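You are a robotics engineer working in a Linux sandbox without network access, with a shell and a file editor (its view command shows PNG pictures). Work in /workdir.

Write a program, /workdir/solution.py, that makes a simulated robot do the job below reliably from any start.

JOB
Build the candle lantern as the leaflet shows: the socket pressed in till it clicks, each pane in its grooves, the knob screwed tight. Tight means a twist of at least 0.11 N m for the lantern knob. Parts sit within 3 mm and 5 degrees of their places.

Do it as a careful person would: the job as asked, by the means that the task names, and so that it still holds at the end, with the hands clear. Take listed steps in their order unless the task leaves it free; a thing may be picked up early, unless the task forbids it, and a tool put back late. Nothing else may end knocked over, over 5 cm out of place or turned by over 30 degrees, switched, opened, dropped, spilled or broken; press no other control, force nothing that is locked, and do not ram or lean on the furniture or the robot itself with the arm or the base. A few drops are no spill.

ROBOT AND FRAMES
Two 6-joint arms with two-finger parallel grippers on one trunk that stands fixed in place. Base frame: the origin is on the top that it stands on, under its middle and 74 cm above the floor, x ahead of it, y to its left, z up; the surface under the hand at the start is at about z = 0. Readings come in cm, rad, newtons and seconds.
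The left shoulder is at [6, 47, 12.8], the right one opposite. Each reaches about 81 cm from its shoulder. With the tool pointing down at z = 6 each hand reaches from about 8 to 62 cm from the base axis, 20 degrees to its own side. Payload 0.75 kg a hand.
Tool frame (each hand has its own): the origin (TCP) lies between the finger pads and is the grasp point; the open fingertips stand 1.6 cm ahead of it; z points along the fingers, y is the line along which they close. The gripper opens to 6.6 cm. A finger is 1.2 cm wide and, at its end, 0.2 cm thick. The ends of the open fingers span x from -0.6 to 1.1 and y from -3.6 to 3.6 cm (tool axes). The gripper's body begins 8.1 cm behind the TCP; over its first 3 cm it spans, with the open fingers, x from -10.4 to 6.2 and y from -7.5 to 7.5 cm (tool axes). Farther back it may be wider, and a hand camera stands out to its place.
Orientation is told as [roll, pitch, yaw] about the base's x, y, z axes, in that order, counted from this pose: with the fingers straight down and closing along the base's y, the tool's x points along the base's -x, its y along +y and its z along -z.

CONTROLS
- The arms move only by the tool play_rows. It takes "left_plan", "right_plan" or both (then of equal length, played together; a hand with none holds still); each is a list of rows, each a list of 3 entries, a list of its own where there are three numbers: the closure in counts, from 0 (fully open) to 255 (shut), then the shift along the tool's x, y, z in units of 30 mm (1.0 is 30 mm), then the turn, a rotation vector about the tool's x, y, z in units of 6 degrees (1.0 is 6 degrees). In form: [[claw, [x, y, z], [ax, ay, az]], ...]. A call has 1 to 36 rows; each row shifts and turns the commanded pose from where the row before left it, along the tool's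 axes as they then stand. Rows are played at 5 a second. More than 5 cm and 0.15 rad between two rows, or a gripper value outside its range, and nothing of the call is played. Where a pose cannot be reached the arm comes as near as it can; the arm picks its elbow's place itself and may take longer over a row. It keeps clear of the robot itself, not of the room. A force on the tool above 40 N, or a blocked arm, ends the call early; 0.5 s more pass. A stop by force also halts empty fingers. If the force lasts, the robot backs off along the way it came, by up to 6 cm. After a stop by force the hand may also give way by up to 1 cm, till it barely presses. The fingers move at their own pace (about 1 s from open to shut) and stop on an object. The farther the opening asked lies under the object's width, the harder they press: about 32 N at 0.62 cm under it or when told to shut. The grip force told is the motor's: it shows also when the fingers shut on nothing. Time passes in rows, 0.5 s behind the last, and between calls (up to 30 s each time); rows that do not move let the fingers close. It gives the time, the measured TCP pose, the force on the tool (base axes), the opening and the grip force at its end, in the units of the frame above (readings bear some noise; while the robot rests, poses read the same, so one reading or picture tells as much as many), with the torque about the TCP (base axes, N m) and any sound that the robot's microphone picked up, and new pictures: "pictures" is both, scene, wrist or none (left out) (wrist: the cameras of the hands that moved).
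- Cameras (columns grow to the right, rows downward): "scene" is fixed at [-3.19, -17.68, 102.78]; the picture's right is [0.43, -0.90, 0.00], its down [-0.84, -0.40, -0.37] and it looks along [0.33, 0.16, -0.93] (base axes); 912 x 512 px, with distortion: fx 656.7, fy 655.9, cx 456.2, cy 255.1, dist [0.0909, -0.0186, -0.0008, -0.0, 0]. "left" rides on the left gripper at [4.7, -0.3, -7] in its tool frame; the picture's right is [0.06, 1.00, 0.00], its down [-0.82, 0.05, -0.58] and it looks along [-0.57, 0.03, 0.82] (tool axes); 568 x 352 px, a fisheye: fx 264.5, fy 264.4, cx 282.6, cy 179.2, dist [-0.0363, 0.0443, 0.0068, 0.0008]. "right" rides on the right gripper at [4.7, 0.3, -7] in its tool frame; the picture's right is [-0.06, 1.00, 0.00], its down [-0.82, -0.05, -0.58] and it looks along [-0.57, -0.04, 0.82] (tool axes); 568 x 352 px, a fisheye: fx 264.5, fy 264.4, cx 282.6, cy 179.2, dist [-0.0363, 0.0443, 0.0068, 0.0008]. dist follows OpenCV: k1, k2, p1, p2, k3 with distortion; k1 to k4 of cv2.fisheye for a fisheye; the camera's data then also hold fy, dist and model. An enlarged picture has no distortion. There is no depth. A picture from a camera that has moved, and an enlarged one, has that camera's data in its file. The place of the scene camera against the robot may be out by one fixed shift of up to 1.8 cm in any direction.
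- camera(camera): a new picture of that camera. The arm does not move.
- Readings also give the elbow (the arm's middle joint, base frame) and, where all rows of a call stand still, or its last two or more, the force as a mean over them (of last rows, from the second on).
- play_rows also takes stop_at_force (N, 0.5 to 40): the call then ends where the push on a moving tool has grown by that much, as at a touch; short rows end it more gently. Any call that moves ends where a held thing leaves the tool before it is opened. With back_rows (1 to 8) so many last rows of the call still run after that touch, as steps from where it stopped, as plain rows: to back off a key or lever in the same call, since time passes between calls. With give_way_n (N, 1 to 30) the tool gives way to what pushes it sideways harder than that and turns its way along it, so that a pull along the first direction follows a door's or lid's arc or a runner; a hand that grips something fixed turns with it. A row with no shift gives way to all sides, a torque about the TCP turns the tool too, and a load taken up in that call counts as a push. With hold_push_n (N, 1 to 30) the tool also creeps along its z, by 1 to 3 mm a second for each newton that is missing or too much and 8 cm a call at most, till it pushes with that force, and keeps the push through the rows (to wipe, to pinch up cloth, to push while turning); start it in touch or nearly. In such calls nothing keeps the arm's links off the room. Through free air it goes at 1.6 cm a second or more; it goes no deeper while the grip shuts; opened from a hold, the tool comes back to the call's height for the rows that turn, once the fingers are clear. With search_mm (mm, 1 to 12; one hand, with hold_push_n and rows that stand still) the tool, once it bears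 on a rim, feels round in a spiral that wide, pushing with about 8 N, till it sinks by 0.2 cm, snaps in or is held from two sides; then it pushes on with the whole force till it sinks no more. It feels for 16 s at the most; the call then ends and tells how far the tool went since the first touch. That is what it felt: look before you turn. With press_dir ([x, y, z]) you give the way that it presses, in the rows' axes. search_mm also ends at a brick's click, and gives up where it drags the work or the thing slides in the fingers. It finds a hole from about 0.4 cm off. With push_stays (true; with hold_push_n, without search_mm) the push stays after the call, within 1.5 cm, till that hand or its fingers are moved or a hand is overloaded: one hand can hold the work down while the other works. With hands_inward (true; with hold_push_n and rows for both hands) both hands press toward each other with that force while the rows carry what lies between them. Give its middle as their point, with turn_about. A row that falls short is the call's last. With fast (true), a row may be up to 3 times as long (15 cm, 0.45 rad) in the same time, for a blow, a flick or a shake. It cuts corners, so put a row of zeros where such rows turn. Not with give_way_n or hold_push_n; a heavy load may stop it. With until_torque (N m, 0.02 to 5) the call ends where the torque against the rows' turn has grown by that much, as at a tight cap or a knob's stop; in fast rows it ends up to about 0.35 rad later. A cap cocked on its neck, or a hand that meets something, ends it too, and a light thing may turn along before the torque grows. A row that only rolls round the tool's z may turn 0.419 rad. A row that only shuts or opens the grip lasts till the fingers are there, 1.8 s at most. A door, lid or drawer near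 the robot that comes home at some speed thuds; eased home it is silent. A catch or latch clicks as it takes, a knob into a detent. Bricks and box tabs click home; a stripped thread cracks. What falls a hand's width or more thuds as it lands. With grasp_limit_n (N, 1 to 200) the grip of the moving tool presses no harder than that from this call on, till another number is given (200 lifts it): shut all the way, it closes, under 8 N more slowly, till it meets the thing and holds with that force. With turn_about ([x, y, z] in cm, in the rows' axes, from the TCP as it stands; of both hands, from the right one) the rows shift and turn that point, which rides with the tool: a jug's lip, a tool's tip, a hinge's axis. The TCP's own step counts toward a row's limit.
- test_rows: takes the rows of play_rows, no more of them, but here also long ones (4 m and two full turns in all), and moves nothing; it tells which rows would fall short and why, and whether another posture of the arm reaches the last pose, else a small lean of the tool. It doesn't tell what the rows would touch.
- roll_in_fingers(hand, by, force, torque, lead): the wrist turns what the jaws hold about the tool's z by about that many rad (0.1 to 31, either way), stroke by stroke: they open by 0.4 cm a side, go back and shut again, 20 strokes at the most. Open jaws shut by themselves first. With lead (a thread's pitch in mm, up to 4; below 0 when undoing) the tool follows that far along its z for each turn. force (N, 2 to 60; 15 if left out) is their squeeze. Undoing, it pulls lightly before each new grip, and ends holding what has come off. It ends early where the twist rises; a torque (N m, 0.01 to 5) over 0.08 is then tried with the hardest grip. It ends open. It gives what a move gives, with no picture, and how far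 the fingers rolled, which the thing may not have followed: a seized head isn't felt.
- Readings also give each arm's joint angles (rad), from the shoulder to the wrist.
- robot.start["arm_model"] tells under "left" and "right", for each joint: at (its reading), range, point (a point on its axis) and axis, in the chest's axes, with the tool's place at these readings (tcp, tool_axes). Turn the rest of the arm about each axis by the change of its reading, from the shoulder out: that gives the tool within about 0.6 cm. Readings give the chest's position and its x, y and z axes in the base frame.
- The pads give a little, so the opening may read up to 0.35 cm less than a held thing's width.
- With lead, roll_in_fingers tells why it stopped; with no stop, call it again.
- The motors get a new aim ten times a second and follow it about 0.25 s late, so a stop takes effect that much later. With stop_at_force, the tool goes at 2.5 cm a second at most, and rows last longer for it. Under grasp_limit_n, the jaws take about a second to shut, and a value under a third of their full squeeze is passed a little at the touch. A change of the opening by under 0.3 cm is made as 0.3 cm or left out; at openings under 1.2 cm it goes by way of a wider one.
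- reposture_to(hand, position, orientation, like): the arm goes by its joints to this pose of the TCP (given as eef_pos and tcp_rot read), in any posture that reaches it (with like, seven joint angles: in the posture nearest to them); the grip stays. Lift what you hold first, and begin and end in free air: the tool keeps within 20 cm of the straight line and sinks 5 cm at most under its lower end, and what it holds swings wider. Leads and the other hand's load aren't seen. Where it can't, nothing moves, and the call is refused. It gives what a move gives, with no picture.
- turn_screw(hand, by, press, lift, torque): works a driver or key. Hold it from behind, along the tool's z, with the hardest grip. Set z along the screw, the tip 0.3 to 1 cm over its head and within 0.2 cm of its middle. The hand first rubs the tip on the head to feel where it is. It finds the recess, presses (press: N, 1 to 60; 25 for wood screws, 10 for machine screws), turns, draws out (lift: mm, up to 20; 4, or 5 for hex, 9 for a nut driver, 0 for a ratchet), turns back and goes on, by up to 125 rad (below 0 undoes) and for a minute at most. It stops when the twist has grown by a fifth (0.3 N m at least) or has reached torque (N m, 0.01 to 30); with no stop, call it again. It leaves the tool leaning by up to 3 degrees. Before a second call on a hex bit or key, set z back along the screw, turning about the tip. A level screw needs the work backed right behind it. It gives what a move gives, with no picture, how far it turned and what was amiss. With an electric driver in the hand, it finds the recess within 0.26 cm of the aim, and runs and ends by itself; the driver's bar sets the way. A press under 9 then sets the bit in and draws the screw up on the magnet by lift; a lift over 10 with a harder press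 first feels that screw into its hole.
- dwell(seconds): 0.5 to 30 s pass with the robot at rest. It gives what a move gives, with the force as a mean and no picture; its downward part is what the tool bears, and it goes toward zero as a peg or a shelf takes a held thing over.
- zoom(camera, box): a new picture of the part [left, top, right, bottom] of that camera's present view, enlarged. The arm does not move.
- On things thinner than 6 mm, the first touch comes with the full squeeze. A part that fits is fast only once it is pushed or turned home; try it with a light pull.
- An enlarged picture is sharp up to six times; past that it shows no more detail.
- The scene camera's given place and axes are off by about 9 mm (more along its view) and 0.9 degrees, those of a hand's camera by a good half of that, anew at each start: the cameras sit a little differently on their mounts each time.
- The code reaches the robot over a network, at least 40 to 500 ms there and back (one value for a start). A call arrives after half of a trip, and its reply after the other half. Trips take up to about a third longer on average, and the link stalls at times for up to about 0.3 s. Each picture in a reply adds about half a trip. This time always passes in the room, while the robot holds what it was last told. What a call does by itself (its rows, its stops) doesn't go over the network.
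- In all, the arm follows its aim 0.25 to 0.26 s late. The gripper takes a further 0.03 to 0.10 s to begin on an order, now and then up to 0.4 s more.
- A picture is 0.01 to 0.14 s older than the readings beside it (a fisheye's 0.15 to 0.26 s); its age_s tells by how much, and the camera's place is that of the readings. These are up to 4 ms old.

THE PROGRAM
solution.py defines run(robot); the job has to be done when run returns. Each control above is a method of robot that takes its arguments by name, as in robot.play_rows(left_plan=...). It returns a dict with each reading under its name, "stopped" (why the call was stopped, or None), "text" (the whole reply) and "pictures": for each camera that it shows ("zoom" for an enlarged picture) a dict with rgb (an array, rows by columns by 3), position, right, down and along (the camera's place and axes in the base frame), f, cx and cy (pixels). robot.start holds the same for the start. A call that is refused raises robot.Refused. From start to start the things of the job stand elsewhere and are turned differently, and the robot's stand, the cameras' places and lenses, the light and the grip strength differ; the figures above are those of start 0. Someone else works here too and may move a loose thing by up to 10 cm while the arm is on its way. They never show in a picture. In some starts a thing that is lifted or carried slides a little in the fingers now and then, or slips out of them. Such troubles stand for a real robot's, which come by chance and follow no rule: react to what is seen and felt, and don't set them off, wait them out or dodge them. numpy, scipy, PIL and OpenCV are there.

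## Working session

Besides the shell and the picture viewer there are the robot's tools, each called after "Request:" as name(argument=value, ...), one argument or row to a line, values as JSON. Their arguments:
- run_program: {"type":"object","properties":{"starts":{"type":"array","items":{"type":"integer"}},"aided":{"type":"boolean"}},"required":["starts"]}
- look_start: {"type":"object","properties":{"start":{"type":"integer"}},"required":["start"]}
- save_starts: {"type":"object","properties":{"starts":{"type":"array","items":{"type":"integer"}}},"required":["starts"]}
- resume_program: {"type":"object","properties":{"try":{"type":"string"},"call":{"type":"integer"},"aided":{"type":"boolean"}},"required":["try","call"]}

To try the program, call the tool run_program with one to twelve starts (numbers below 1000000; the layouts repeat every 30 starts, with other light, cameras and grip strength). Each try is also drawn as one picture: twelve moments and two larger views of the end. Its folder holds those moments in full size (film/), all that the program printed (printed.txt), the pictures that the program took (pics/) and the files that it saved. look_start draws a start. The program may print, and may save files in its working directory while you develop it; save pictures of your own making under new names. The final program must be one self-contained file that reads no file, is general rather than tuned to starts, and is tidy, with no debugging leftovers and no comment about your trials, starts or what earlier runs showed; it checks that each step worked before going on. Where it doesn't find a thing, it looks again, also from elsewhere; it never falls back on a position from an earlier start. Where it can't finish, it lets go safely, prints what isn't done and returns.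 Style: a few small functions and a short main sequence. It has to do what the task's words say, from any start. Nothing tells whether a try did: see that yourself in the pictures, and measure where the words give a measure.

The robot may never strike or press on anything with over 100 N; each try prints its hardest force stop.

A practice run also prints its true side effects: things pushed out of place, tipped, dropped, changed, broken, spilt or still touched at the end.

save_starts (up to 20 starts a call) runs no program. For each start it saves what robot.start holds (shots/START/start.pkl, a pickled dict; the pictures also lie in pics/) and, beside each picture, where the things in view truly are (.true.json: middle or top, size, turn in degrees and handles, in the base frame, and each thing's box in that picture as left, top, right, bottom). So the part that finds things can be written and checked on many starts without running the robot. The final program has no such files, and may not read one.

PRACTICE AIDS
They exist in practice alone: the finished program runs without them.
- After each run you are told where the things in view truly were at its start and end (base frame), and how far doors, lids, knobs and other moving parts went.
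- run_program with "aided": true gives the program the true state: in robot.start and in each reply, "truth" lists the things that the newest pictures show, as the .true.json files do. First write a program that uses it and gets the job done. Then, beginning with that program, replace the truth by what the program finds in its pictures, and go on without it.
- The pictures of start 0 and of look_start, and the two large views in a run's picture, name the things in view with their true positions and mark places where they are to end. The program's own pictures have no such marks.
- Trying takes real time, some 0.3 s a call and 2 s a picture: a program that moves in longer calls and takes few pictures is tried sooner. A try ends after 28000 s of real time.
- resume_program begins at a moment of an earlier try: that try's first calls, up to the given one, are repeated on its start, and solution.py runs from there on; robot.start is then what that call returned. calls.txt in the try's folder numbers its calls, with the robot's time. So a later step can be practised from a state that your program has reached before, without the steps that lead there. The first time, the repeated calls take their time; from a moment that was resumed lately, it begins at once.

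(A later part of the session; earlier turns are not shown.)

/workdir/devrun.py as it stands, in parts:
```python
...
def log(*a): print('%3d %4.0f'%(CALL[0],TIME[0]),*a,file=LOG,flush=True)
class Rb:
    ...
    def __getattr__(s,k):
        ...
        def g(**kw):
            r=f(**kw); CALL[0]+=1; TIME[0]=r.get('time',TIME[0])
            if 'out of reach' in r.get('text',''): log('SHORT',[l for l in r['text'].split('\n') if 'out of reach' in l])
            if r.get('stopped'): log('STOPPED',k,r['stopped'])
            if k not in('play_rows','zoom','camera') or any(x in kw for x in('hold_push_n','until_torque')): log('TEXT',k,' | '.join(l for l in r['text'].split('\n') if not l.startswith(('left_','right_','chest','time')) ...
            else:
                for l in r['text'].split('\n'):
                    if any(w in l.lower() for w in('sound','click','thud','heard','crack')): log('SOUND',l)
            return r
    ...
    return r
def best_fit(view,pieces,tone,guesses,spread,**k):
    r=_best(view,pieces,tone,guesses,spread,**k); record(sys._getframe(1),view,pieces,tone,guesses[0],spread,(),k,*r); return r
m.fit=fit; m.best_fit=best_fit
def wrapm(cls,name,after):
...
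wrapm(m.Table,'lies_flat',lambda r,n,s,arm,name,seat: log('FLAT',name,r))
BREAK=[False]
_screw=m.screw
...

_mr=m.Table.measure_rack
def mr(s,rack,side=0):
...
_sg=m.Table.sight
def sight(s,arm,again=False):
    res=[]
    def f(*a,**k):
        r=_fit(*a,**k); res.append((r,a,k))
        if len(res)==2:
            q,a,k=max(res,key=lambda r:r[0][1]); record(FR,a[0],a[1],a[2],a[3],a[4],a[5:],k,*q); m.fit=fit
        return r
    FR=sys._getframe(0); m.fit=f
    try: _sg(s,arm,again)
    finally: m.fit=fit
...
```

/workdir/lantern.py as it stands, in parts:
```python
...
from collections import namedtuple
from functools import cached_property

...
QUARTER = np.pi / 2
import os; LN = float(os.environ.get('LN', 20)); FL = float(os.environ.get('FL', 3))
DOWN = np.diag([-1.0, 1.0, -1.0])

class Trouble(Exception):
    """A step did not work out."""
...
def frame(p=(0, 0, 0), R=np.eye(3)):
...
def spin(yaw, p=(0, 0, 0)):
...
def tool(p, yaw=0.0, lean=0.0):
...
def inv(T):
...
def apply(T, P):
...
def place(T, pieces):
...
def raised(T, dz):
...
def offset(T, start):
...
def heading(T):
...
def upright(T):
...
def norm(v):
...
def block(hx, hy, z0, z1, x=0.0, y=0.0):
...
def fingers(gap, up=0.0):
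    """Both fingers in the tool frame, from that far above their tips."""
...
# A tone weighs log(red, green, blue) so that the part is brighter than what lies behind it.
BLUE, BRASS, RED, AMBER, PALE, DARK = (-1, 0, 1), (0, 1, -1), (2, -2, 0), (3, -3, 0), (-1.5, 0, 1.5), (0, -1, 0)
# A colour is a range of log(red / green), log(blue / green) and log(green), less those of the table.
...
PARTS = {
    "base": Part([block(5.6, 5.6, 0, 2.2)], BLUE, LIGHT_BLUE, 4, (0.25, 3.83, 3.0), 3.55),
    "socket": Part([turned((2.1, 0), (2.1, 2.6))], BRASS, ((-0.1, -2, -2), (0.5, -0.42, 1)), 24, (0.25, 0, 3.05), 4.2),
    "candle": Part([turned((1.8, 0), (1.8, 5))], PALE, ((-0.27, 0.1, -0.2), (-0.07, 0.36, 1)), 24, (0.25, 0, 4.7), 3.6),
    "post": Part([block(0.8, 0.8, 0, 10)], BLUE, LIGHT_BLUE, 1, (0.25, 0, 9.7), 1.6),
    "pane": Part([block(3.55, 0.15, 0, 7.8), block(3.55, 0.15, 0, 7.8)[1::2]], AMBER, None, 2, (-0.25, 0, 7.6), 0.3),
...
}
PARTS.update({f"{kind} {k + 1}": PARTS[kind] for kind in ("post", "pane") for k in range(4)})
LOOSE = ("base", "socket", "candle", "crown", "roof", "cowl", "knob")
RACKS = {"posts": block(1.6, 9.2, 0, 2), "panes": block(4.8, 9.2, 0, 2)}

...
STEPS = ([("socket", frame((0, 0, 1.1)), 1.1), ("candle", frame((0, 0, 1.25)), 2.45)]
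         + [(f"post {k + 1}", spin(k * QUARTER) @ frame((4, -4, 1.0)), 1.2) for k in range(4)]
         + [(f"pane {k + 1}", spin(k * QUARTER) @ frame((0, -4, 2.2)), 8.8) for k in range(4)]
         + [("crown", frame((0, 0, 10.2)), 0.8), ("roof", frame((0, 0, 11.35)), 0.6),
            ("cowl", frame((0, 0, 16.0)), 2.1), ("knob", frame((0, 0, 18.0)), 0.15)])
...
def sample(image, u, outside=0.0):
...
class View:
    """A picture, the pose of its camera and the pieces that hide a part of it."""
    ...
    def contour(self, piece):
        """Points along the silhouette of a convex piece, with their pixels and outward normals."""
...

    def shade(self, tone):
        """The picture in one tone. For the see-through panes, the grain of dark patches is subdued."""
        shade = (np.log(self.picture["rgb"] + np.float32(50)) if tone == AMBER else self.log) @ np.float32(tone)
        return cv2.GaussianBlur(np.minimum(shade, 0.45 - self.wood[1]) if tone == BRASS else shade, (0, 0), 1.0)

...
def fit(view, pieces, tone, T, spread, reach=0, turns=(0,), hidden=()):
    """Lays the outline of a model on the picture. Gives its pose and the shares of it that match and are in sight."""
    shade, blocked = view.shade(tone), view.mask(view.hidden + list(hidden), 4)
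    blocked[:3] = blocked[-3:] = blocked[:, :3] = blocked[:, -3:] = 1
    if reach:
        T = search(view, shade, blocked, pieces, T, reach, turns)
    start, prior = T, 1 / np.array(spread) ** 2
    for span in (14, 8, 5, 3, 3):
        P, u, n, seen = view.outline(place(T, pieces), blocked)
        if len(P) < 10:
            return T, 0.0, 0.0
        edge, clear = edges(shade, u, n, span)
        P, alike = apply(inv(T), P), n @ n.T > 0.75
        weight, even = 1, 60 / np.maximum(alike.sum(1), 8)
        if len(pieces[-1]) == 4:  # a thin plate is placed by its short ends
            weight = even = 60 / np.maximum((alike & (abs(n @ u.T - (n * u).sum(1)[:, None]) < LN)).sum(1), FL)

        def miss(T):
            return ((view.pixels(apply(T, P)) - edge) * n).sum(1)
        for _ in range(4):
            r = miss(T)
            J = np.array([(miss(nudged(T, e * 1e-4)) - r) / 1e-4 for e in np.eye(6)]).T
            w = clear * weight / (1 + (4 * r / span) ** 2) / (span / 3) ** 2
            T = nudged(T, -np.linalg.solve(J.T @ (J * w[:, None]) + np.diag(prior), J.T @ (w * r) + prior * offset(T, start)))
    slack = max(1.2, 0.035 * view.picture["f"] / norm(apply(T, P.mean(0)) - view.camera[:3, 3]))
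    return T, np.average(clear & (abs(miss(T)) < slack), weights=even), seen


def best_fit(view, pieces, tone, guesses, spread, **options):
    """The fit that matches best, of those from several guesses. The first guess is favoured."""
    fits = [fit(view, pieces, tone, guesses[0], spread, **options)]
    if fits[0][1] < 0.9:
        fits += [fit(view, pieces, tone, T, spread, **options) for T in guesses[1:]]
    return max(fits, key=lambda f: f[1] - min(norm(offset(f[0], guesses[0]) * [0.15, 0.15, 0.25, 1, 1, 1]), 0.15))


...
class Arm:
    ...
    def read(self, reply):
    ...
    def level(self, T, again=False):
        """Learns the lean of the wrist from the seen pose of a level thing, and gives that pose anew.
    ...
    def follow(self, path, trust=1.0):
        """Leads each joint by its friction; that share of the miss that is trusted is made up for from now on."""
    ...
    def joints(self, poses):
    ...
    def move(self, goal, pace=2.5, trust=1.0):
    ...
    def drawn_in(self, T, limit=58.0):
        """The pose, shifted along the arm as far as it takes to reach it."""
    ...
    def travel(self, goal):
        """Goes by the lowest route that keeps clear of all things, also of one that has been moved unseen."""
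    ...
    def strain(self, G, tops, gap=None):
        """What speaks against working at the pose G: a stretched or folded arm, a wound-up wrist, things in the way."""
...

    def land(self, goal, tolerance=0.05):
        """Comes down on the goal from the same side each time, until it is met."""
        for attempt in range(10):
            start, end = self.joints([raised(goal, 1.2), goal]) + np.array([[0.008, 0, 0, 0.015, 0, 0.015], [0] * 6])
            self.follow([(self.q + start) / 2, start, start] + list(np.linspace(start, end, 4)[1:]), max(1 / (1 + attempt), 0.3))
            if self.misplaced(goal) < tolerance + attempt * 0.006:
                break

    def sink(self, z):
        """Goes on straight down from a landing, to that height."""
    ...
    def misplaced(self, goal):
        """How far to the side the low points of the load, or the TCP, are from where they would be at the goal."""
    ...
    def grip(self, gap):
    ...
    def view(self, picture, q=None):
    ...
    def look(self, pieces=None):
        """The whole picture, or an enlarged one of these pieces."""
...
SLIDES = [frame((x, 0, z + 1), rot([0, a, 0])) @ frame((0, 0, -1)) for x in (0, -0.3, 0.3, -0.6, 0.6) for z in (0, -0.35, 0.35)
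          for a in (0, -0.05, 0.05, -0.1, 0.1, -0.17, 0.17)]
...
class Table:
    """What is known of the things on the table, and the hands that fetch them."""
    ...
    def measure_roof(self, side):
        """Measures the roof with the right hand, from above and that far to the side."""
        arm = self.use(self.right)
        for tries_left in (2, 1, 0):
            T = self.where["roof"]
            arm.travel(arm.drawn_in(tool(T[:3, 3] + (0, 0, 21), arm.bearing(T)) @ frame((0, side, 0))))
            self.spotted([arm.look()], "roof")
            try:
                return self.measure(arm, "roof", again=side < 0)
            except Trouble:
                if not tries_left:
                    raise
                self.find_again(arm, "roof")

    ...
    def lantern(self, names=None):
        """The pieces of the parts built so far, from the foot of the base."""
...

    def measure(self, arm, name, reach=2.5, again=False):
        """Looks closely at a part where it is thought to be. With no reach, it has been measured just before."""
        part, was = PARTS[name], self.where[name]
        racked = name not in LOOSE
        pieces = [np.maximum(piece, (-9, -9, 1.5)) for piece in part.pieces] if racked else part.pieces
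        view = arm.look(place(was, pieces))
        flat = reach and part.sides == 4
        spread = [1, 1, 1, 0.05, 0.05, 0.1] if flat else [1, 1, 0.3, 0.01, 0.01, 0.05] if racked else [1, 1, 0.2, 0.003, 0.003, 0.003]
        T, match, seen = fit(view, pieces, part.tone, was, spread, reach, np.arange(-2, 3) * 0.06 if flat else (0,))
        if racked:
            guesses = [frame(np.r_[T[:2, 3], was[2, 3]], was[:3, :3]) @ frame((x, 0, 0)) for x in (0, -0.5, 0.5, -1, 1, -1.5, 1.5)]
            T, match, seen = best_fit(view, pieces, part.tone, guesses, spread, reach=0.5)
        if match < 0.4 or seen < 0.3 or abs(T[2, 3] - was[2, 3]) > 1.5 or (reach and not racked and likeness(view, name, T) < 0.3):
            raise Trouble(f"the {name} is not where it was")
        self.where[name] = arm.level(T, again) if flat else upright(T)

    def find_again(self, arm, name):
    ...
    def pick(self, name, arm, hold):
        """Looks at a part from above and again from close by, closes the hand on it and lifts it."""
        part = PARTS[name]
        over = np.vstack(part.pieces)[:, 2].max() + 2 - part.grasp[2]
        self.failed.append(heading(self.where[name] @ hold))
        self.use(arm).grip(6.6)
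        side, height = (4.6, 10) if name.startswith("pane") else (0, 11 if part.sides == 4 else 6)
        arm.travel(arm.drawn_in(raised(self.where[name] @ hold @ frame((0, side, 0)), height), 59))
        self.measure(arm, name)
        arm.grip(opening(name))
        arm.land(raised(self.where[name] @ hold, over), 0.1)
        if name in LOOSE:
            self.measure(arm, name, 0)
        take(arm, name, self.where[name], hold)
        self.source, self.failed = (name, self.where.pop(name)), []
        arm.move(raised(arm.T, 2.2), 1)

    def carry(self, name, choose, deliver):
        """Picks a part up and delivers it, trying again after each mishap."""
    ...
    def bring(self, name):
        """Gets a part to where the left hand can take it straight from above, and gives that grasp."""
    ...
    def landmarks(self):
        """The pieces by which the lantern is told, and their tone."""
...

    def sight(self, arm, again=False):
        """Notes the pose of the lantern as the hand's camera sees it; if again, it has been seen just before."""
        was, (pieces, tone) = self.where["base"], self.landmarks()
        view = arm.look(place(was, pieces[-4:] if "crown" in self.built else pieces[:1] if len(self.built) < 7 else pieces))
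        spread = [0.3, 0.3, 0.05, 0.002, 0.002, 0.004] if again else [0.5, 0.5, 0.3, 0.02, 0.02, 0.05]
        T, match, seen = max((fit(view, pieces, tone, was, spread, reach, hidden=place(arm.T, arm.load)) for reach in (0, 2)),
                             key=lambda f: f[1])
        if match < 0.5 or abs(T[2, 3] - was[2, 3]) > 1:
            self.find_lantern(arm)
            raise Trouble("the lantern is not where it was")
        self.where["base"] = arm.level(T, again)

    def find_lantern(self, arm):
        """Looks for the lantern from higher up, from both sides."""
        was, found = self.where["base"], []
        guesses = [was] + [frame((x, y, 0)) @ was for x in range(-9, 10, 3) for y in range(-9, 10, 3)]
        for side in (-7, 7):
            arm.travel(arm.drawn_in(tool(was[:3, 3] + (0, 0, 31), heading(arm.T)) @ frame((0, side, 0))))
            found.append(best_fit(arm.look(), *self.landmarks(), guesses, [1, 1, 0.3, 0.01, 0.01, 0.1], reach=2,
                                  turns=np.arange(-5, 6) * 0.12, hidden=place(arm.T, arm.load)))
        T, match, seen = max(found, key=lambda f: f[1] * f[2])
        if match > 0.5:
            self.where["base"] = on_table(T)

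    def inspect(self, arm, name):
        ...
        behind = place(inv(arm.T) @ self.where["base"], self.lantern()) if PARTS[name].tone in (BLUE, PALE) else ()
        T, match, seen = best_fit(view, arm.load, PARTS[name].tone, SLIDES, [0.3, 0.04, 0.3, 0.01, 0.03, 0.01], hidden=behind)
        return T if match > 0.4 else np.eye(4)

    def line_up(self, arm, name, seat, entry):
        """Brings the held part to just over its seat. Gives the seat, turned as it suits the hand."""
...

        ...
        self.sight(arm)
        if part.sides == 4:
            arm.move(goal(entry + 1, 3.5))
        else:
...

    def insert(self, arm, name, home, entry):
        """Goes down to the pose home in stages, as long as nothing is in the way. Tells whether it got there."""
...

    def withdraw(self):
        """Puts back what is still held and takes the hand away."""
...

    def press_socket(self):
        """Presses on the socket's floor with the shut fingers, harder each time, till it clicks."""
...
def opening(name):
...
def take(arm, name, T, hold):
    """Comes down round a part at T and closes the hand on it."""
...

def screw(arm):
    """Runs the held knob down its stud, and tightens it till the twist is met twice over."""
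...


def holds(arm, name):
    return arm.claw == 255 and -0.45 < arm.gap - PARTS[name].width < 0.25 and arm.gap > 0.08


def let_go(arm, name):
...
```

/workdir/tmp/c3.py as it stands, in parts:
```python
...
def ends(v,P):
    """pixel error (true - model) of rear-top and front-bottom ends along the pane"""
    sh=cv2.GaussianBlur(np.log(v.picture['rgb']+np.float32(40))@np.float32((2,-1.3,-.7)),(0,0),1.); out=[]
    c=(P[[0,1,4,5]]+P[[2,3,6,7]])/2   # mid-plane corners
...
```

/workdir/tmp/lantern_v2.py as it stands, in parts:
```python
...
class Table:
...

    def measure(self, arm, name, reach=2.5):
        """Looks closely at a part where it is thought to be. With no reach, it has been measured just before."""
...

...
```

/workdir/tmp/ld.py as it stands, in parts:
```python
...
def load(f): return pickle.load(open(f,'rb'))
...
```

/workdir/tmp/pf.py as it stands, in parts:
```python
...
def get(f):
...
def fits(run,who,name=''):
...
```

```bash
cd /workdir && python - <<'E'
s=open('lantern.py').read()
s=s.replace("import os; LN = float(os.environ.get('LN', 20)); FL = float(os.environ.get('FL', 3))\n","").replace("< LN)).sum(1), FL)","< 20)).sum(1), 4)")
s=s.replace("(3, -3, 0),","(3, -2.5, -0.5),").replace("np.float32(50)","np.float32(40)")
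open('lantern.py','w').write(s)
E
cat > tmp/c6.py <<'E'
import sys; sys.path.insert(0,'/workdir/tmp'); sys.path.insert(0,'/workdir')
from pf import *
np.set_printoptions(precision=2,suppress=True,linewidth=200)
panes=[place(s,PARTS[n].pieces)[0] for n,s,_ in STEPS if n.startswith('pane')]
def sh(G,T,r): d=offset(r[0],G); top=(apply(r[0],(0,0,11))-apply(G,(0,0,11))); return '%+.2f %+.2f %+.2f|%+.1f %+.1f %+.1f m%.2f s%.2f'%(*top,*np.degrees(offset(r[0],T)[3:]),r[1],r[2])
for run in sys.argv[1:]:
  for tag,(who,nm,v,pieces,tone,T,spread,a,k,G) in fits(run,'sight'):
    hid=list(k.get('hidden',())); again=spread[3]<.01
    sp=[.3,.3,.05,.001,.001,.001] if again else [.5,.5,.3,.003,.003,.05]
    def f(p,h): return max((fit(v,p,tone,T,sp,r,hidden=hid+h) for r in(0,2)),key=lambda x:x[1])
    if len(hid)==4:
        print(tag,'C','2' if again else '1',sh(G,T,f(pieces,[])),'  ',sh(G,T,f(pieces,place(T,panes))))
    elif len(pieces)==9:
        print(tag,'R','2' if again else '1',sh(G,T,f(pieces,[])),'  ',sh(G,T,f([block(5.6,5.6,10.2,12)],place(T,[block(5.6,5.6,0,2.2),block(4.8,4.8,0,9.6)]))))
E
python tmp/c5.py 3,-2.5,-0.5 40 & python tmp/c6.py 040 | sort -k2,3 -s; wait
```

```text
69:072 C 1 +0.02 +0.03 +0.03|+0.4 +0.0 +0.4 m0.63 s0.60    +0.01 +0.02 +0.01|+0.4 +0.1 +0.3 m0.82 s0.33
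72:081 C 1 -0.02 +0.01 -0.02|-0.1 +0.1 +0.1 m0.57 s0.50    +0.03 -0.03 +0.06|-0.2 +0.1 +0.2 m0.65 s0.27
73:076 C 1 +0.01 +0.01 +0.00|+0.2 +0.0 +0.1 m0.66 s0.53    +0.00 +0.00 -0.01|+0.2 +0.1 +0.1 m0.86 s0.31
74:079 C 1 +0.05 +0.11 -0.40|+0.4 +0.3 +0.6 m0.57 s0.54    +0.02 +0.05 -0.09|+0.2 +0.4 +0.6 m0.80 s0.31
74:084 C 1 +0.06 +0.17 +0.18|+0.1 +0.1 +1.5 m0.70 s0.45    +0.04 +0.11 +0.11|+0.2 +0.1 +1.3 m0.93 s0.26
75:078 C 1 -0.02 +0.04 +0.00|-0.1 +0.2 -0.5 m0.78 s0.45    +0.00 -0.05 -0.05|-0.0 +0.1 +0.0 m0.90 s0.27
76:077 C 1 -0.01 +0.01 +0.01|+0.0 +0.6 +0.3 m0.78 s0.57    -0.01 +0.01 +0.03|+0.3 +0.5 +0.3 m0.83 s0.32
77:076 C 1 +0.00 -0.00 +0.00|-0.3 +0.1 -0.1 m0.57 s0.53    +0.02 +0.00 -0.01|-0.3 +0.1 -0.2 m0.79 s0.28
79:075 C 1 +0.01 +0.01 +0.01|+0.6 +0.4 +0.1 m0.61 s0.51    -0.00 +0.01 +0.02|+0.4 +0.5 -0.0 m0.89 s0.27
69:073 C 2 -0.00 +0.03 -0.04|-0.0 +0.0 -0.0 m0.59 s0.31    +0.01 +0.06 +0.03|-0.0 -0.0 -0.0 m0.80 s0.12
72:082 C 2 -0.00 +0.01 -0.02|+0.0 +0.0 -0.0 m0.60 s0.31    +0.01 -0.00 +0.01|+0.0 -0.0 +0.0 m0.84 s0.14
73:077 C 2 -0.00 +0.01 -0.01|-0.0 -0.0 +0.0 m0.55 s0.30    -0.01 +0.01 -0.02|-0.0 -0.0 +0.0 m0.93 s0.13
74:080 C 2 -0.01 +0.05 +0.00|-0.0 +0.0 -0.0 m0.39 s0.28    -0.01 +0.06 +0.03|+0.0 +0.0 -0.0 m0.77 s0.13
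74:085 C 2 -0.01 +0.05 +0.03|-0.0 +0.0 -0.0 m0.51 s0.28    +0.00 +0.06 +0.06|+0.0 +0.0 -0.0 m0.89 s0.13
75:079 C 2 +0.02 +0.01 -0.04|-0.0 -0.0 +0.0 m0.84 s0.21    -0.03 +0.07 +0.11|-0.0 +0.0 +0.0 m0.72 s0.11
76:078 C 2 -0.00 -0.00 +0.00|+0.0 +0.0 +0.0 m0.76 s0.29    +0.00 +0.01 +0.04|+0.0 +0.0 +0.0 m0.93 s0.13
77:077 C 2 +0.01 -0.00 -0.02|-0.0 -0.0 +0.0 m0.66 s0.31    -0.02 +0.01 +0.05|-0.0 +0.0 +0.0 m0.82 s0.12
79:076 C 2 -0.01 +0.01 -0.02|+0.0 -0.0 +0.0 m0.68 s0.31    -0.02 -0.01 +0.01|-0.0 +0.0 +0.0 m0.78 s0.14
69:080 R 1 +0.03 +0.03 +0.01|+0.2 -0.1 -0.2 m0.64 s0.63    -0.13 +0.02 -0.11|-0.0 -0.1 -0.2 m0.87 s0.49
72:091 R 1 -0.03 +0.02 -0.01|+0.1 +0.0 -0.1 m0.56 s0.56    -0.18 -0.02 -0.13|+0.0 +0.1 -0.0 m0.81 s0.46
73:084 R 1 +0.01 +0.03 -0.01|+0.1 +0.0 -0.2 m0.60 s0.58    -0.10 +0.01 -0.11|+0.0 +0.0 -0.1 m0.82 s0.47
74:092 R 1 -0.13 +0.12 -0.34|+0.0 -0.2 +2.4 m0.49 s0.61    -0.11 +0.12 -0.32|+0.0 -0.1 +2.5 m0.65 s0.49
75:086 R 1 +0.00 -0.00 +0.01|-0.1 +0.1 +0.2 m0.66 s0.61    -0.03 -0.02 -0.00|-0.0 -0.1 +0.1 m0.94 s0.50
76:085 R 1 -0.00 +0.00 +0.01|+0.2 +0.0 -0.0 m0.68 s0.62    -0.13 -0.07 -0.13|+0.0 +0.0 +0.1 m0.77 s0.49
77:084 R 1 +0.00 +0.04 +0.01|+0.2 +0.2 -0.2 m0.53 s0.57    -0.09 +0.01 -0.07|+0.0 +0.0 -0.2 m0.86 s0.49
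77:087 R 1 -0.00 -0.02 +0.00|-0.2 +0.0 -0.1 m0.48 s0.64    -0.04 -0.05 -0.03|+0.0 +0.0 -0.2 m0.86 s0.52
77:091 R 1 +0.02 -0.00 +0.01|-0.2 +0.0 -0.6 m0.60 s0.64    +0.02 -0.01 +0.01|+0.0 +0.0 -0.8 m0.68 s0.52
79:083 R 1 +0.01 +0.03 +0.02|+0.2 +0.2 -0.4 m0.61 s0.62    -0.08 +0.01 -0.06|+0.0 +0.1 -0.3 m0.97 s0.51
69:081 R 2 -0.01 -0.00 -0.00|+0.0 -0.0 +0.1 m0.92 s0.42    -0.01 -0.01 -0.00|+0.0 -0.0 +0.1 m0.90 s0.45
72:092 R 2 -0.00 -0.00 +0.00|+0.0 -0.0 +0.1 m0.97 s0.41    -0.00 -0.00 -0.00|+0.0 -0.0 +0.1 m0.97 s0.45
73:085 R 2 -0.01 -0.01 -0.00|+0.0 -0.0 +0.2 m0.87 s0.44    -0.01 -0.01 -0.00|+0.0 -0.0 +0.1 m0.89 s0.44
74:093 R 2 +0.00 +0.01 -0.01|-0.0 -0.0 -0.1 m0.76 s0.44    +0.01 +0.01 +0.01|-0.0 -0.0 -0.1 m0.78 s0.46
75:087 R 2 +0.00 -0.00 +0.00|-0.0 +0.0 +0.0 m0.94 s0.43    -0.00 -0.00 +0.00|+0.0 +0.0 +0.0 m0.92 s0.43
76:086 R 2 -0.00 -0.00 +0.00|+0.0 -0.0 +0.1 m0.92 s0.44    -0.01 -0.01 -0.00|+0.0 -0.0 +0.1 m0.95 s0.43
77:085 R 2 -0.00 -0.00 -0.00|+0.0 -0.0 +0.1 m0.95 s0.43    -0.00 -0.01 -0.00|+0.0 -0.0 +0.1 m0.92 s0.47
77:092 R 2 -0.00 -0.00 +0.00|+0.0 -0.0 +0.1 m0.88 s0.41    -0.00 -0.01 +0.00|+0.0 -0.0 +0.1 m0.92 s0.46
79:084 R 2 -0.00 -0.01 +0.00|+0.0 -0.0 +0.1 m0.92 s0.44    -0.01 -0.01 -0.00|+0.0 -0.0 +0.1 m0.94 s0.45
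(3.0, -2.5, -0.5) 40.0 match min 0.70 mean 0.89 ['73:053 +0 +6', '74:064 -3 +0', '77:068 +1 +16']
```

```bash
cd /workdir && cat > tmp/c7.py <<'E'
import sys; sys.path.insert(0,'/workdir/tmp'); sys.path.insert(0,'/workdir')
from c3 import *
for t in sys.argv[1:]:
    r,i=t.split(':'); who,nm,v,pieces,tone,T,spread,a,k,G=get(glob.glob('/workdir/runs/%s/ov/%03d.pkl'%(r,int(i)))[0])
    res=[fit(v,pieces,AMBER,g,spread) for g in SLIDES]; seen=set()
    print(t,'first',res[0][1])
    for F,mt,_ in sorted(res,key=lambda f:-f[1]):
        e=ends(v,place(F,pieces)[0]); d=offset(F,np.eye(4)); key=(e[0],e[2]//2,round(d[0]*10))
        if key not in seen and len(seen)<7: seen.add(key); print('  m %.2f'%mt,e[0],e[2],d[:3],np.degrees(d[3:]))
E
python tmp/c7.py 040_start77:68 040_start73:53; python tmp/c4.py 040_start77:68 040_start73:53 040_start74:64
```

```text
040_start77:68 first 0.6803834154294516
  m 0.76 1 0 [ 0.05 -0.01 -0.17] [-0.38  0.65 -0.4 ]
  m 0.76 0 25 [-0.09 -0.02  0.16] [ 0.49 -3.23 -0.54]
  m 0.75 1 16 [-0.04 -0.01  0.04] [ 0.16 -1.77 -0.49]
  m 0.75 0 42 [-0.22 -0.02  0.4 ] [ 0.17 -5.72 -0.69]
  m 0.73 0 0 [ 0.02 -0.01 -0.17] [-0.32  0.93 -0.38]
  m 0.71 0 26 [-0.1  -0.02  0.18] [ 0.47 -3.42 -0.56]
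  m 0.70 0 15 [-0.04 -0.01  0.03] [ 0.12 -1.6  -0.49]
040_start73:53 first 0.6709850440785375
  m 0.75 0 6 [-0.04  0.02  0.06] [-0.04 -2.1  -0.04]
  m 0.74 0 0 [-0.02  0.   -0.12] [-0.06  0.73 -0.4 ]
  m 0.64 0 11 [-0.02  0.01  0.02] [-0.05 -1.37 -0.15]
  m 0.63 0 1 [-0.47  0.01  0.02] [-0.08  4.22 -0.64]
  m 0.63 0 0 [-0.15  0.01 -0.08] [-0.07  1.75 -0.44]
  m 0.63 0 5 [ 0.    0.   -0.07] [-0.09 -0.35 -0.27]
  m 0.62 1 0 [ 0.03  0.   -0.12] [-0.03  0.39 -0.4 ]
```

View /workdir/tmp/a.png

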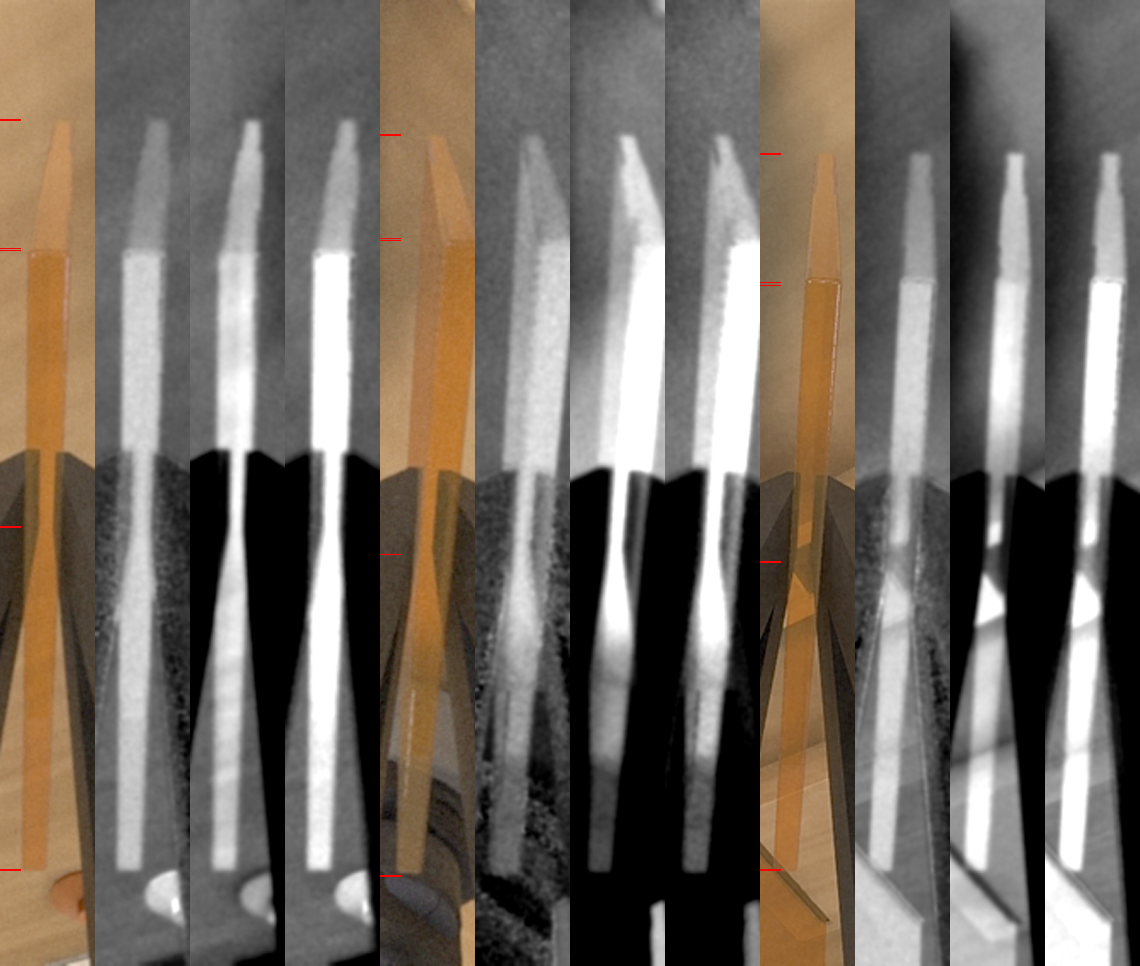

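```bash
cd /workdir && cat > tmp/c5.py <<'E'
import sys; sys.path.insert(0,'/workdir/tmp'); sys.path.insert(0,'/workdir')
from c3 import *
tone=tuple(map(float,sys.argv[1].split(','))); floor=float(sys.argv[2]); sig=float(sys.argv[3]); C={}
def shade(s,t):
    if not hasattr(s,'_s'): s._s=cv2.GaussianBlur(np.log(s.picture['rgb']+np.float32(floor))@np.float32(t),(0,0),sig)
    return s._s
View.shade=shade
ms=[];bad=[];gaps=[]
for run in ('038','040'):
    for tag,(who,nm,v,pieces,_,T,spread,a,k,G) in fits(run,'inspect','pane'):
        res=[fit(v,pieces,tone,g,spread) for g in SLIDES[::2]]; good=wrong=0
        for F,mt,_ in res:
            sc=mt-min(norm(offset(F,np.eye(4))*[.15,.15,.25,1,1,1]),.15)
            if sc>wrong-.3 and sc>min(good,wrong):
                e=ends(v,place(F,pieces)[0])
                if max(abs(e[0]),abs(e[2]))<=3: good=max(good,sc)
                elif max(abs(e[0]),abs(e[2]))>5: wrong=max(wrong,sc)
        gaps.append((round(good-wrong,2),tag)); ms.append(good)
print(tone,floor,sig,'score min %.2f mean %.2f'%(min(ms),np.mean(ms)),'gap mean %.2f'%np.mean([g[0] for g in gaps]),' '.join('%s %.2f'%g[::-1] for g in sorted(gaps)[:5]))
E
(python tmp/c5.py 3,-2.5,-0.5 40 1; python tmp/c5.py 3,-2.5,-0.5 40 1.6; python tmp/c5.py 3,-2.5,-0.5 40 2.2) & (python tmp/c5.py 4,-4,0 40 1.6; python tmp/c5.py 4,-4,0 40 2.2;  python tmp/c5.py 3,-2,-1 40 1.6); wait
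```

```text
(4.0, -4.0, 0.0) 40.0 1.6 score min 0.58 mean 0.81 gap mean 0.15 75:070 0.03 77:053 0.03 70:057 0.05 69:048 0.06 70:067 0.07
(3.0, -2.5, -0.5) 40.0 1.0 score min 0.66 mean 0.84 gap mean 0.13 73:053 -0.00 77:068 -0.00 69:066 0.04 69:048 0.05 75:070 0.06
(4.0, -4.0, 0.0) 40.0 2.2 score min 0.49 mean 0.75 gap mean 0.14 70:067 0.01 71:065 0.02 77:063 0.02 69:048 0.03 79:052 0.04
(3.0, -2.5, -0.5) 40.0 1.6 score min 0.59 mean 0.80 gap mean 0.13 77:053 -0.01 77:068 0.01 70:057 0.03 79:052 0.04 75:070 0.05
(3.0, -2.0, -1.0) 40.0 1.6 score min 0.57 mean 0.80 gap mean 0.13 77:053 0.01 79:052 0.02 75:070 0.03 70:057 0.04 71:050 0.07
(3.0, -2.5, -0.5) 40.0 2.2 score min 0.53 mean 0.73 gap mean 0.11 70:057 -0.07 79:052 -0.03 77:068 -0.01 73:053 -0.00 70:052 0.01
```

```bash
cd /workdir && python - <<'E'
s=open('lantern.py').read()
s=s.replace("from functools import cached_property","from functools import cached_property, lru_cache")
s=s.replace('''    def shade(self, tone):''','''    @lru_cache(maxsize=2)
    def shade(self, tone):''')
s=s.replace("(3, -2.5, -0.5),","(3, -3, 0),")
s=s.replace('''def best_fit(view, pieces, tone, guesses, spread, **options):
    """The fit that matches best, of those from several guesses. The first guess is favoured."""
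    fits = [fit(view, pieces, tone, guesses[0], spread, **options)]
    if fits[0][1] < 0.9:
        fits += [fit(view, pieces, tone, T, spread, **options) for T in guesses[1:]]
    return max(fits, key=lambda f: f[1] - min(norm(offset(f[0], guesses[0]) * [0.15, 0.15, 0.25, 1, 1, 1]), 0.15))
''','''def best_fit(view, pieces, tone, guesses, spread, merit=lambda T: 0, **options):
    """The fit that matches best, of those from several guesses. The first guess is favoured."""
    fits = [fit(view, pieces, tone, T, spread, **options) for T in guesses]
    return max(fits, key=lambda f: f[1] + merit(f[0]) - min(norm(offset(f[0], guesses[0]) * [0.15, 0.15, 0.25, 1, 1, 1]), 0.15))


def ending(view, pane):
    """How sharply the streak of a pane that is seen edge-on ends where its outline does."""
    u, patch, total = view.contour(pane)[1], np.mgrid[-2:3, 1:9].reshape(2, -1).T, 0
    for way in (1, -1):
        end = u[way * u[:, 1] > max(way * u[:, 1]) - 2].mean(0) + np.array([[0, 0], [-15, 0], [15, 0]])[:, None]
        fall = sample(view.shade(AMBER), end - way * patch) - sample(view.shade(AMBER), end + way * patch)
        total += min(fall.mean(1) @ [2, -1, -1], 0.4)
    return total
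''')
open('lantern.py','w').write(s)
s=open('tmp/c5.py').read()
s=s.replace("sc=mt-min(","sc=mt+m.ending(v,place(F,pieces)[0])-min(")
open('tmp/c5.py','w').write(s)
E
(python tmp/c5.py 3,-2.5,-0.5 40 1; python tmp/c5.py 3,-3,0 40 1) & (python tmp/c5.py 3,-2,-1 40 1; python tmp/c5.py 3,-2.5,-0.5 40 1.3); wait
```

```text
(3.0, -2.0, -1.0) 40.0 1.0 score min 1.46 mean 1.64 gap mean 0.29 71:050 0.13 71:055 0.16 76:069 0.16 77:058 0.16 77:063 0.16
(3.0, -2.5, -0.5) 40.0 1.0 score min 1.46 mean 1.64 gap mean 0.33 69:048 0.06 75:070 0.14 71:050 0.15 76:054 0.17 77:063 0.17
(3.0, -2.5, -0.5) 40.0 1.3 score min 1.43 mean 1.63 gap mean 0.34 77:058 0.08 71:050 0.15 74:054 0.15 77:063 0.17 69:048 0.20
(3.0, -3.0, 0.0) 40.0 1.0 score min 1.43 mean 1.65 gap mean 0.35 75:070 0.08 69:048 0.10 71:050 0.19 72:065 0.19 71:065 0.20
```

```bash
cd /workdir && python - <<'E'
s=open('lantern.py').read()
def rep(a,b):
    global s
    assert s.count(a)==1,(s.count(a),a)
    s=s.replace(a,b)
rep("(3, -3, 0),","(3, -2, -1),")
# land
rep('''    def land(self, goal, tolerance=0.05):
        """Comes down on the goal from the same side each time, until it is met."""''','''    def land(self, goal, tolerance=0.05, limit=99):
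        """Comes down on the goal from the same side each time, until it is met or the push passes the limit."""''')
rep("if self.misplaced(goal) < tolerance + attempt * 0.006:","if self.misplaced(goal) < tolerance + attempt * 0.006 or self.push > limit:")
# measure: no levelling while picking
rep('''                return self.measure(arm, "roof", again=side < 0)
''','''                self.where["roof"] = arm.level(self.measure(arm, "roof"), again=side < 0)
                return
''')
rep("def measure(self, arm, name, reach=2.5, again=False):","def measure(self, arm, name, reach=2.5):")
rep('''        self.where[name] = arm.level(T, again) if flat else upright(T)
''','''        self.where[name] = upright(T)
        return T
''')
# sight
a=s.index("    def sight(self, arm, again=False):"); b=s.index("    def find_lantern(")
s=s[:a]+'''    def sight(self, arm, again=False):
        """Notes the pose of the lantern as the hand's camera sees it; if again, it has been seen just before."""
        was, (pieces, tone) = self.where["base"], self.landmarks()
        view = arm.look(place(was, pieces[-4:] if "crown" in self.built else pieces[:1] if len(self.built) < 7 else pieces))
        spread = [0.3, 0.3, 0.05, 0.001, 0.001, 0.001] if again else [0.5, 0.5, 0.3, 0.003, 0.003, 0.05]
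        hidden = place(arm.T, arm.load) + (place(was, self.lantern(PANES)) if "pane 4" in self.built and tone == BLUE else [])
        T, match, seen = max((fit(view, pieces, tone, was, spread, reach, hidden=hidden) for reach in (0, 2)), key=lambda f: f[1])
        if match < 0.5 or abs(T[2, 3] - was[2, 3]) > 1:
            self.find_lantern(arm)
            raise Trouble("the lantern is not where it was")
        self.where["base"] = arm.level(T, again)
        view.camera = self.where["base"] @ inv(T) @ view.camera
        view.hidden = place(arm.T, fingers(arm.gap))
        return view

'''+s[b:]
rep('''LOOSE = ("base", "socket", "candle", "crown", "roof", "cowl", "knob")
''','''LOOSE = ("base", "socket", "candle", "crown", "roof", "cowl", "knob")
''')
rep('''PARTS.update({f"{kind} {k + 1}": PARTS[kind] for kind in ("post", "pane") for k in range(4)})
''','''POSTS, PANES = ([f"{kind} {k + 1}" for k in range(4)] for kind in ("post", "pane"))
PARTS.update({name: PARTS[name[:4]] for name in POSTS + PANES})
''')
rep('''         + [(f"post {k + 1}", spin(k * QUARTER) @ frame((4, -4, 1.0)), 1.2) for k in range(4)]
         + [(f"pane {k + 1}", spin(k * QUARTER) @ frame((0, -4, 2.2)), 8.8) for k in range(4)]''','''         + [(name, spin(k * QUARTER) @ frame((4, -4, 1.0)), 1.2) for k, name in enumerate(POSTS)]
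         + [(name, spin(k * QUARTER) @ frame((0, -4, 2.2)), 8.8) for k, name in enumerate(PANES)]''')
rep('''side, height = (4.6, 10) if name.startswith("pane") else''','''side, height = (4.6, 10) if name in PANES else''')
rep('''        T, match, seen = best_fit(view, arm.load, PARTS[name].tone, SLIDES, [0.3, 0.04, 0.3, 0.01, 0.03, 0.01], hidden=behind)
''','''        T, match, seen = best_fit(view, arm.load, PARTS[name].tone, SLIDES, [0.3, 0.04, 0.3, 0.01, 0.03, 0.01], hidden=behind,
                                  merit=lambda T: name in PANES and ending(view, apply(T, arm.load[0])))
''')
a=s.index("        if part.sides == 4:\n            arm.move(goal(entry + 1, 3.5))"); b=s.index("    def withdraw(self):")
s=s[:a]+'''        arm.land(goal(entry + 1, 3.5 if part.sides == 4 else 0), 0.4)
        self.sight(arm, again=True)
        return seat

    def insert(self, arm, name, home, entry):
        """Goes down to the pose home in stages, as long as nothing is in the way. Tells whether it got there."""
        limit = arm.push + 4

        def blocked(height):
            above = arm.T[2, 3] - home[2, 3]
            return above > max(height + 0.36, 0.45) or (height > 0.45 and arm.push > limit)
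        arm.land(raised(home, entry + 0.4), limit=limit)
        if arm.push > limit:
            return False
        arm.sink(home[2, 3] + entry - 0.7)
        if blocked(entry - 0.7):
            return False
        for height in np.arange(entry - 1.6, 0.4, -1.6):
            arm.move(raised(home, height), 0.6, trust=0)
            if blocked(height):
                return False
        arm.move(raised(home, -0.15 if name in PANES else -0.5), 0.6, trust=0)
        return arm.T[2, 3] - home[2, 3] < (0.45 if name == "socket" else 0.3) and holds(arm, name)

    def lies_flat(self, arm, name, seat):
        """Tells whether a part lies level on its seat, with no corner standing proud."""
        part, home = PARTS[name], self.where["base"] @ seat
        T, match, seen = fit(arm.look(place(home, part.pieces)), part.pieces, part.tone, home, [0.5, 0.5, 0.5, 0.05, 0.05, 0.05], 1)
        corners = np.vstack(part.pieces)
        return match > 0.4 and norm(T[:2, 2]) < 0.04 and (apply(T, corners) - apply(home, corners))[:, 2].max() < 0.4

    def put(self, arm, name, seat, entry):
        """Sets the held part into the lantern and lets go. If it does not sit, it is lifted out again."""
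        seat = self.line_up(arm, name, seat, entry)
        home = self.where["base"] @ seat @ inv(arm.held)
        sits = self.insert(arm, name, home, entry)
        if sits:
            if name == "knob":
                self.screw(arm, self.where["base"] @ seat)
            let_go(arm, name)
            left = arm.T
            arm.move(arm.drawn_in(raised(left, 8 if PARTS[name].sides == 4 else 4), 59.5))
            if PARTS[name].sides == 4 and not self.lies_flat(arm, name, seat):
                arm.land(raised(left, 2), 0.1)
                take(arm, name, left @ arm.held, inv(arm.held))
                sits = False
        if not sits:
            arm.move(raised(home, entry + 1), 1, trust=0)
            raise Trouble(f"the {name} does not go in")
        return seat

    def screw(self, arm, seat):
        """Runs the knob down its stud till the twist is met twice over. The hand drifts, so it is centred every few strokes."""
        centred = tool(seat[:3, 3] + PARTS["knob"].grasp, heading(arm.T))
        above, rolled, tight = arm.joints([raised(centred, 1.2)]), 0, 0
        while rolled < 70:
            arm.read(arm.robot.roll_in_fingers(hand=arm.name, by=7.5, force=15, torque=0.16, lead=1))
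            arm.aim, rolled, stopped = arm.q, rolled + arm.reply["fingers rolled"], str(arm.reply["stopped"])
            tight = tight + 1 if "torque asked for" in stopped else 0
            let_go(arm, "knob")
            arm.follow(above)
            if tight >= 2 and rolled > 25 and (self.lies_flat(arm, "roof", self.built["roof"]) or tight == 5):
                return
            if tight == 5 or "nothing" in stopped:
                break
            arm.land(raised(centred, -min(rolled / 63, 0.6)), 0.07)
        raise Trouble("the knob did not come tight")

    def leans(self, arm):
        """Looks at the lantern from above. Gives how far the top of each post is off its place, in the post's axes."""
        arm.grip(6.6)
        arm.travel(arm.drawn_in(tool(self.where["base"][:3, 3] + (0, 0, 22), heading(arm.T))))
        view, leans = self.sight(arm), {}
        for name in POSTS:
            seat, others = self.where["base"] @ self.built[name], self.lantern({"base", *POSTS} - {name})
            T, match, seen = fit(view, PARTS[name].pieces, BLUE, seat, [0.01, 0.01, 0.01, 0.03, 0.03, 0.01],
                                 hidden=place(self.where["base"], others))
            leans[name] = apply(inv(seat) @ T, (0, 0, 10))[:2] * (match > 0.5)
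        return leans

    def pinch(self, arm, name, yaw):
        """Closes the hand on the top of a post, which sets it upright, and lets go."""
        def goal(height):
            return self.where["base"] @ self.built[name] @ tool((0, 0, 11 + height), yaw) @ frame((-0.25, 0, 0))
        tops = self.tops(["base"])
        yaw = min((yaw, yaw + np.pi), key=lambda yaw: arm.strain(self.where["base"] @ self.built[name] @ tool((0, 0, 11), yaw), tops))
        arm.travel(goal(3))
        self.sight(arm)
        arm.land(goal(1.2), 0.4)
        self.sight(arm, again=True)
        arm.grip(opening(name))
        arm.land(goal(0))
        arm.grip(0)
        let_go(arm, name)
        arm.move(goal(4))

    def true_up(self):
        """A pane may leave a post leaning outward, where neither the next pane nor the crown would meet it."""
        for _ in range(5):
            try:
                name, lean = max(self.leans(self.left).items(), key=lambda item: abs(item[1]).max())
                if abs(lean).max() < 0.12:
                    return
                self.pinch(self.left, name, QUARTER * (abs(lean[0]) > abs(lean[1])))
            except Trouble as trouble:
                print(f"posts: {trouble}")

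    def install(self, name, seat, entry):
        seat = self.carry(name, lambda: self.bring(name), lambda arm: self.put(arm, name, seat, entry))
        if name == "socket":
            self.press_socket()
        self.built[name] = seat
        if name in POSTS[-1:] + PANES:
            self.true_up()

'''+s[b:]
a=s.index("def screw(arm):"); b=s.index("def holds(arm, name):")
s=s[:a]+s[b:]
open('lantern.py','w').write(s)

d=open('devrun.py').read()
a=d.index("BREAK=[False]"); b=d.index("_mr=m.Table.measure_rack")
d=d[:a]+"wrapm(m.Table,'leans',lambda r,n,s,arm: log('LEANS',' '.join('%+.2f,%+.2f'%tuple(v) for v in r.values())))\n_pinch=m.Table.pinch\ndef pinch(s,arm,name,yaw):\n    log('PINCH',name,yaw); _pinch(s,arm,name,yaw)\nm.Table.pinch=pinch\n"+d[b:]
d=d.replace("try: _sg(s,arm,again)","try: return _sg(s,arm,again)")
d=d.replace("def best_fit(view,pieces,tone,guesses,spread,**k):\n    r=_best(view,pieces,tone,guesses,spread,**k);","def best_fit(view,pieces,tone,guesses,spread,**k):\n    r=_best(view,pieces,tone,guesses,spread,**k); k.pop('merit',0);")
d=d.replace("log('TEXT',k,","log('TEXT',k,r.get('left_eef_pos'),")
open('devrun.py','w').write(d)
E
grep -n "startswith" lantern.py; cat tmp/sum.py; cat tmp/reg.py | head -30
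```

```text
import sys,glob,re
for d in sorted(glob.glob('/workdir/runs/%s*'%sys.argv[1])):
    o=[];nm=''
    for l in open(d+'/log.txt'):
        w=l.split()
        if len(w)<3: continue
        if w[2]=='PICK':
            nm=w[3]+(w[4] if w[4].isdigit() else ''); o.append('|'+nm[:4]+nm[4:][-1:]*nm[-1].isdigit()+('R' if ' right ' in l else ''))
        elif w[2]=='DEPTH': o.append(w[3])
        elif w[2]=='MISSED': o.append('MISS@%s(%s,%s)'%(w[0],w[3],w[5]))
        elif w[2]=='TROUBLE': o.append('!!@%s '%w[0]+re.sub(r'\s+',' ',l[l.index("(")+1:].strip()))
        elif w[2]=='FLAT': o.append('flat' if w[-1]=='True' else 'NOTFLAT')
        elif w[2]=='BREAK': o.append('B'+w[3])
        elif w[2]=='SOUND': o.append(w[-1])
        elif w[2]=='TEXT' and 'rolled' in l: o.append('r'+l.split('rolled: ')[1][:4]+('S' if 'stopped' in l else ''))
        elif w[2]=='STOPPED' and 'left the tool' not in l and 'torque asked' not in l: o.append('STOP@%s %s'%(w[0],' '.join(w[3:16])))
        elif w[2]=='END' or 'Traceback' in l: o.append(l.strip())
    print(d[14:],' '.join(o))
import sys; sys.path.insert(0,'/workdir/tmp'); sys.path.insert(0,'/workdir')
from pf import *
from multiprocessing import Pool
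np.set_printoptions(precision=2,suppress=True,linewidth=200)
import tmp.lantern_v3 as old
def one(f):
    who,nm,v,pieces,tone,T,spread,a,k,G=get(f)
    if who in('calibrate','find_lantern','inspect'): return
    A=old.fit(v,pieces,tone,T,spread,*a,**k); B=fit(v,pieces,tone,T,spread,*a,**k)
    return f.split('start')[1].replace('/ov/',':')[:-4],who,nm[:4],offset(B[0],A[0])*[1,1,1,57,57,57],A[1],B[1]
if __name__=='__main__':
    cv2.setNumThreads(1)
    R=[r for r in Pool(8).map(one,sorted(glob.glob('/workdir/runs/037*/ov/*.pkl')+glob.glob('/workdir/runs/034_start6[2358]/ov/*.pkl'))) if r]
    for key in sorted({r[1:3] for r in R}):
        X=[r for r in R if r[1:3]==key]; D=np.array([r[3] for r in X])
        print(key,len(X),'median|d|',np.median(abs(D),0),'match %.2f -> %.2f'%(np.mean([r[4] for r in X]),np.mean([r[5] for r in X])))
    for r in R:
        if abs(r[4]-r[5])>.15 or norm(r[3][:2])>.15: print(r[0],r[1],r[2],r[3],'%.2f %.2f'%r[4:])
```

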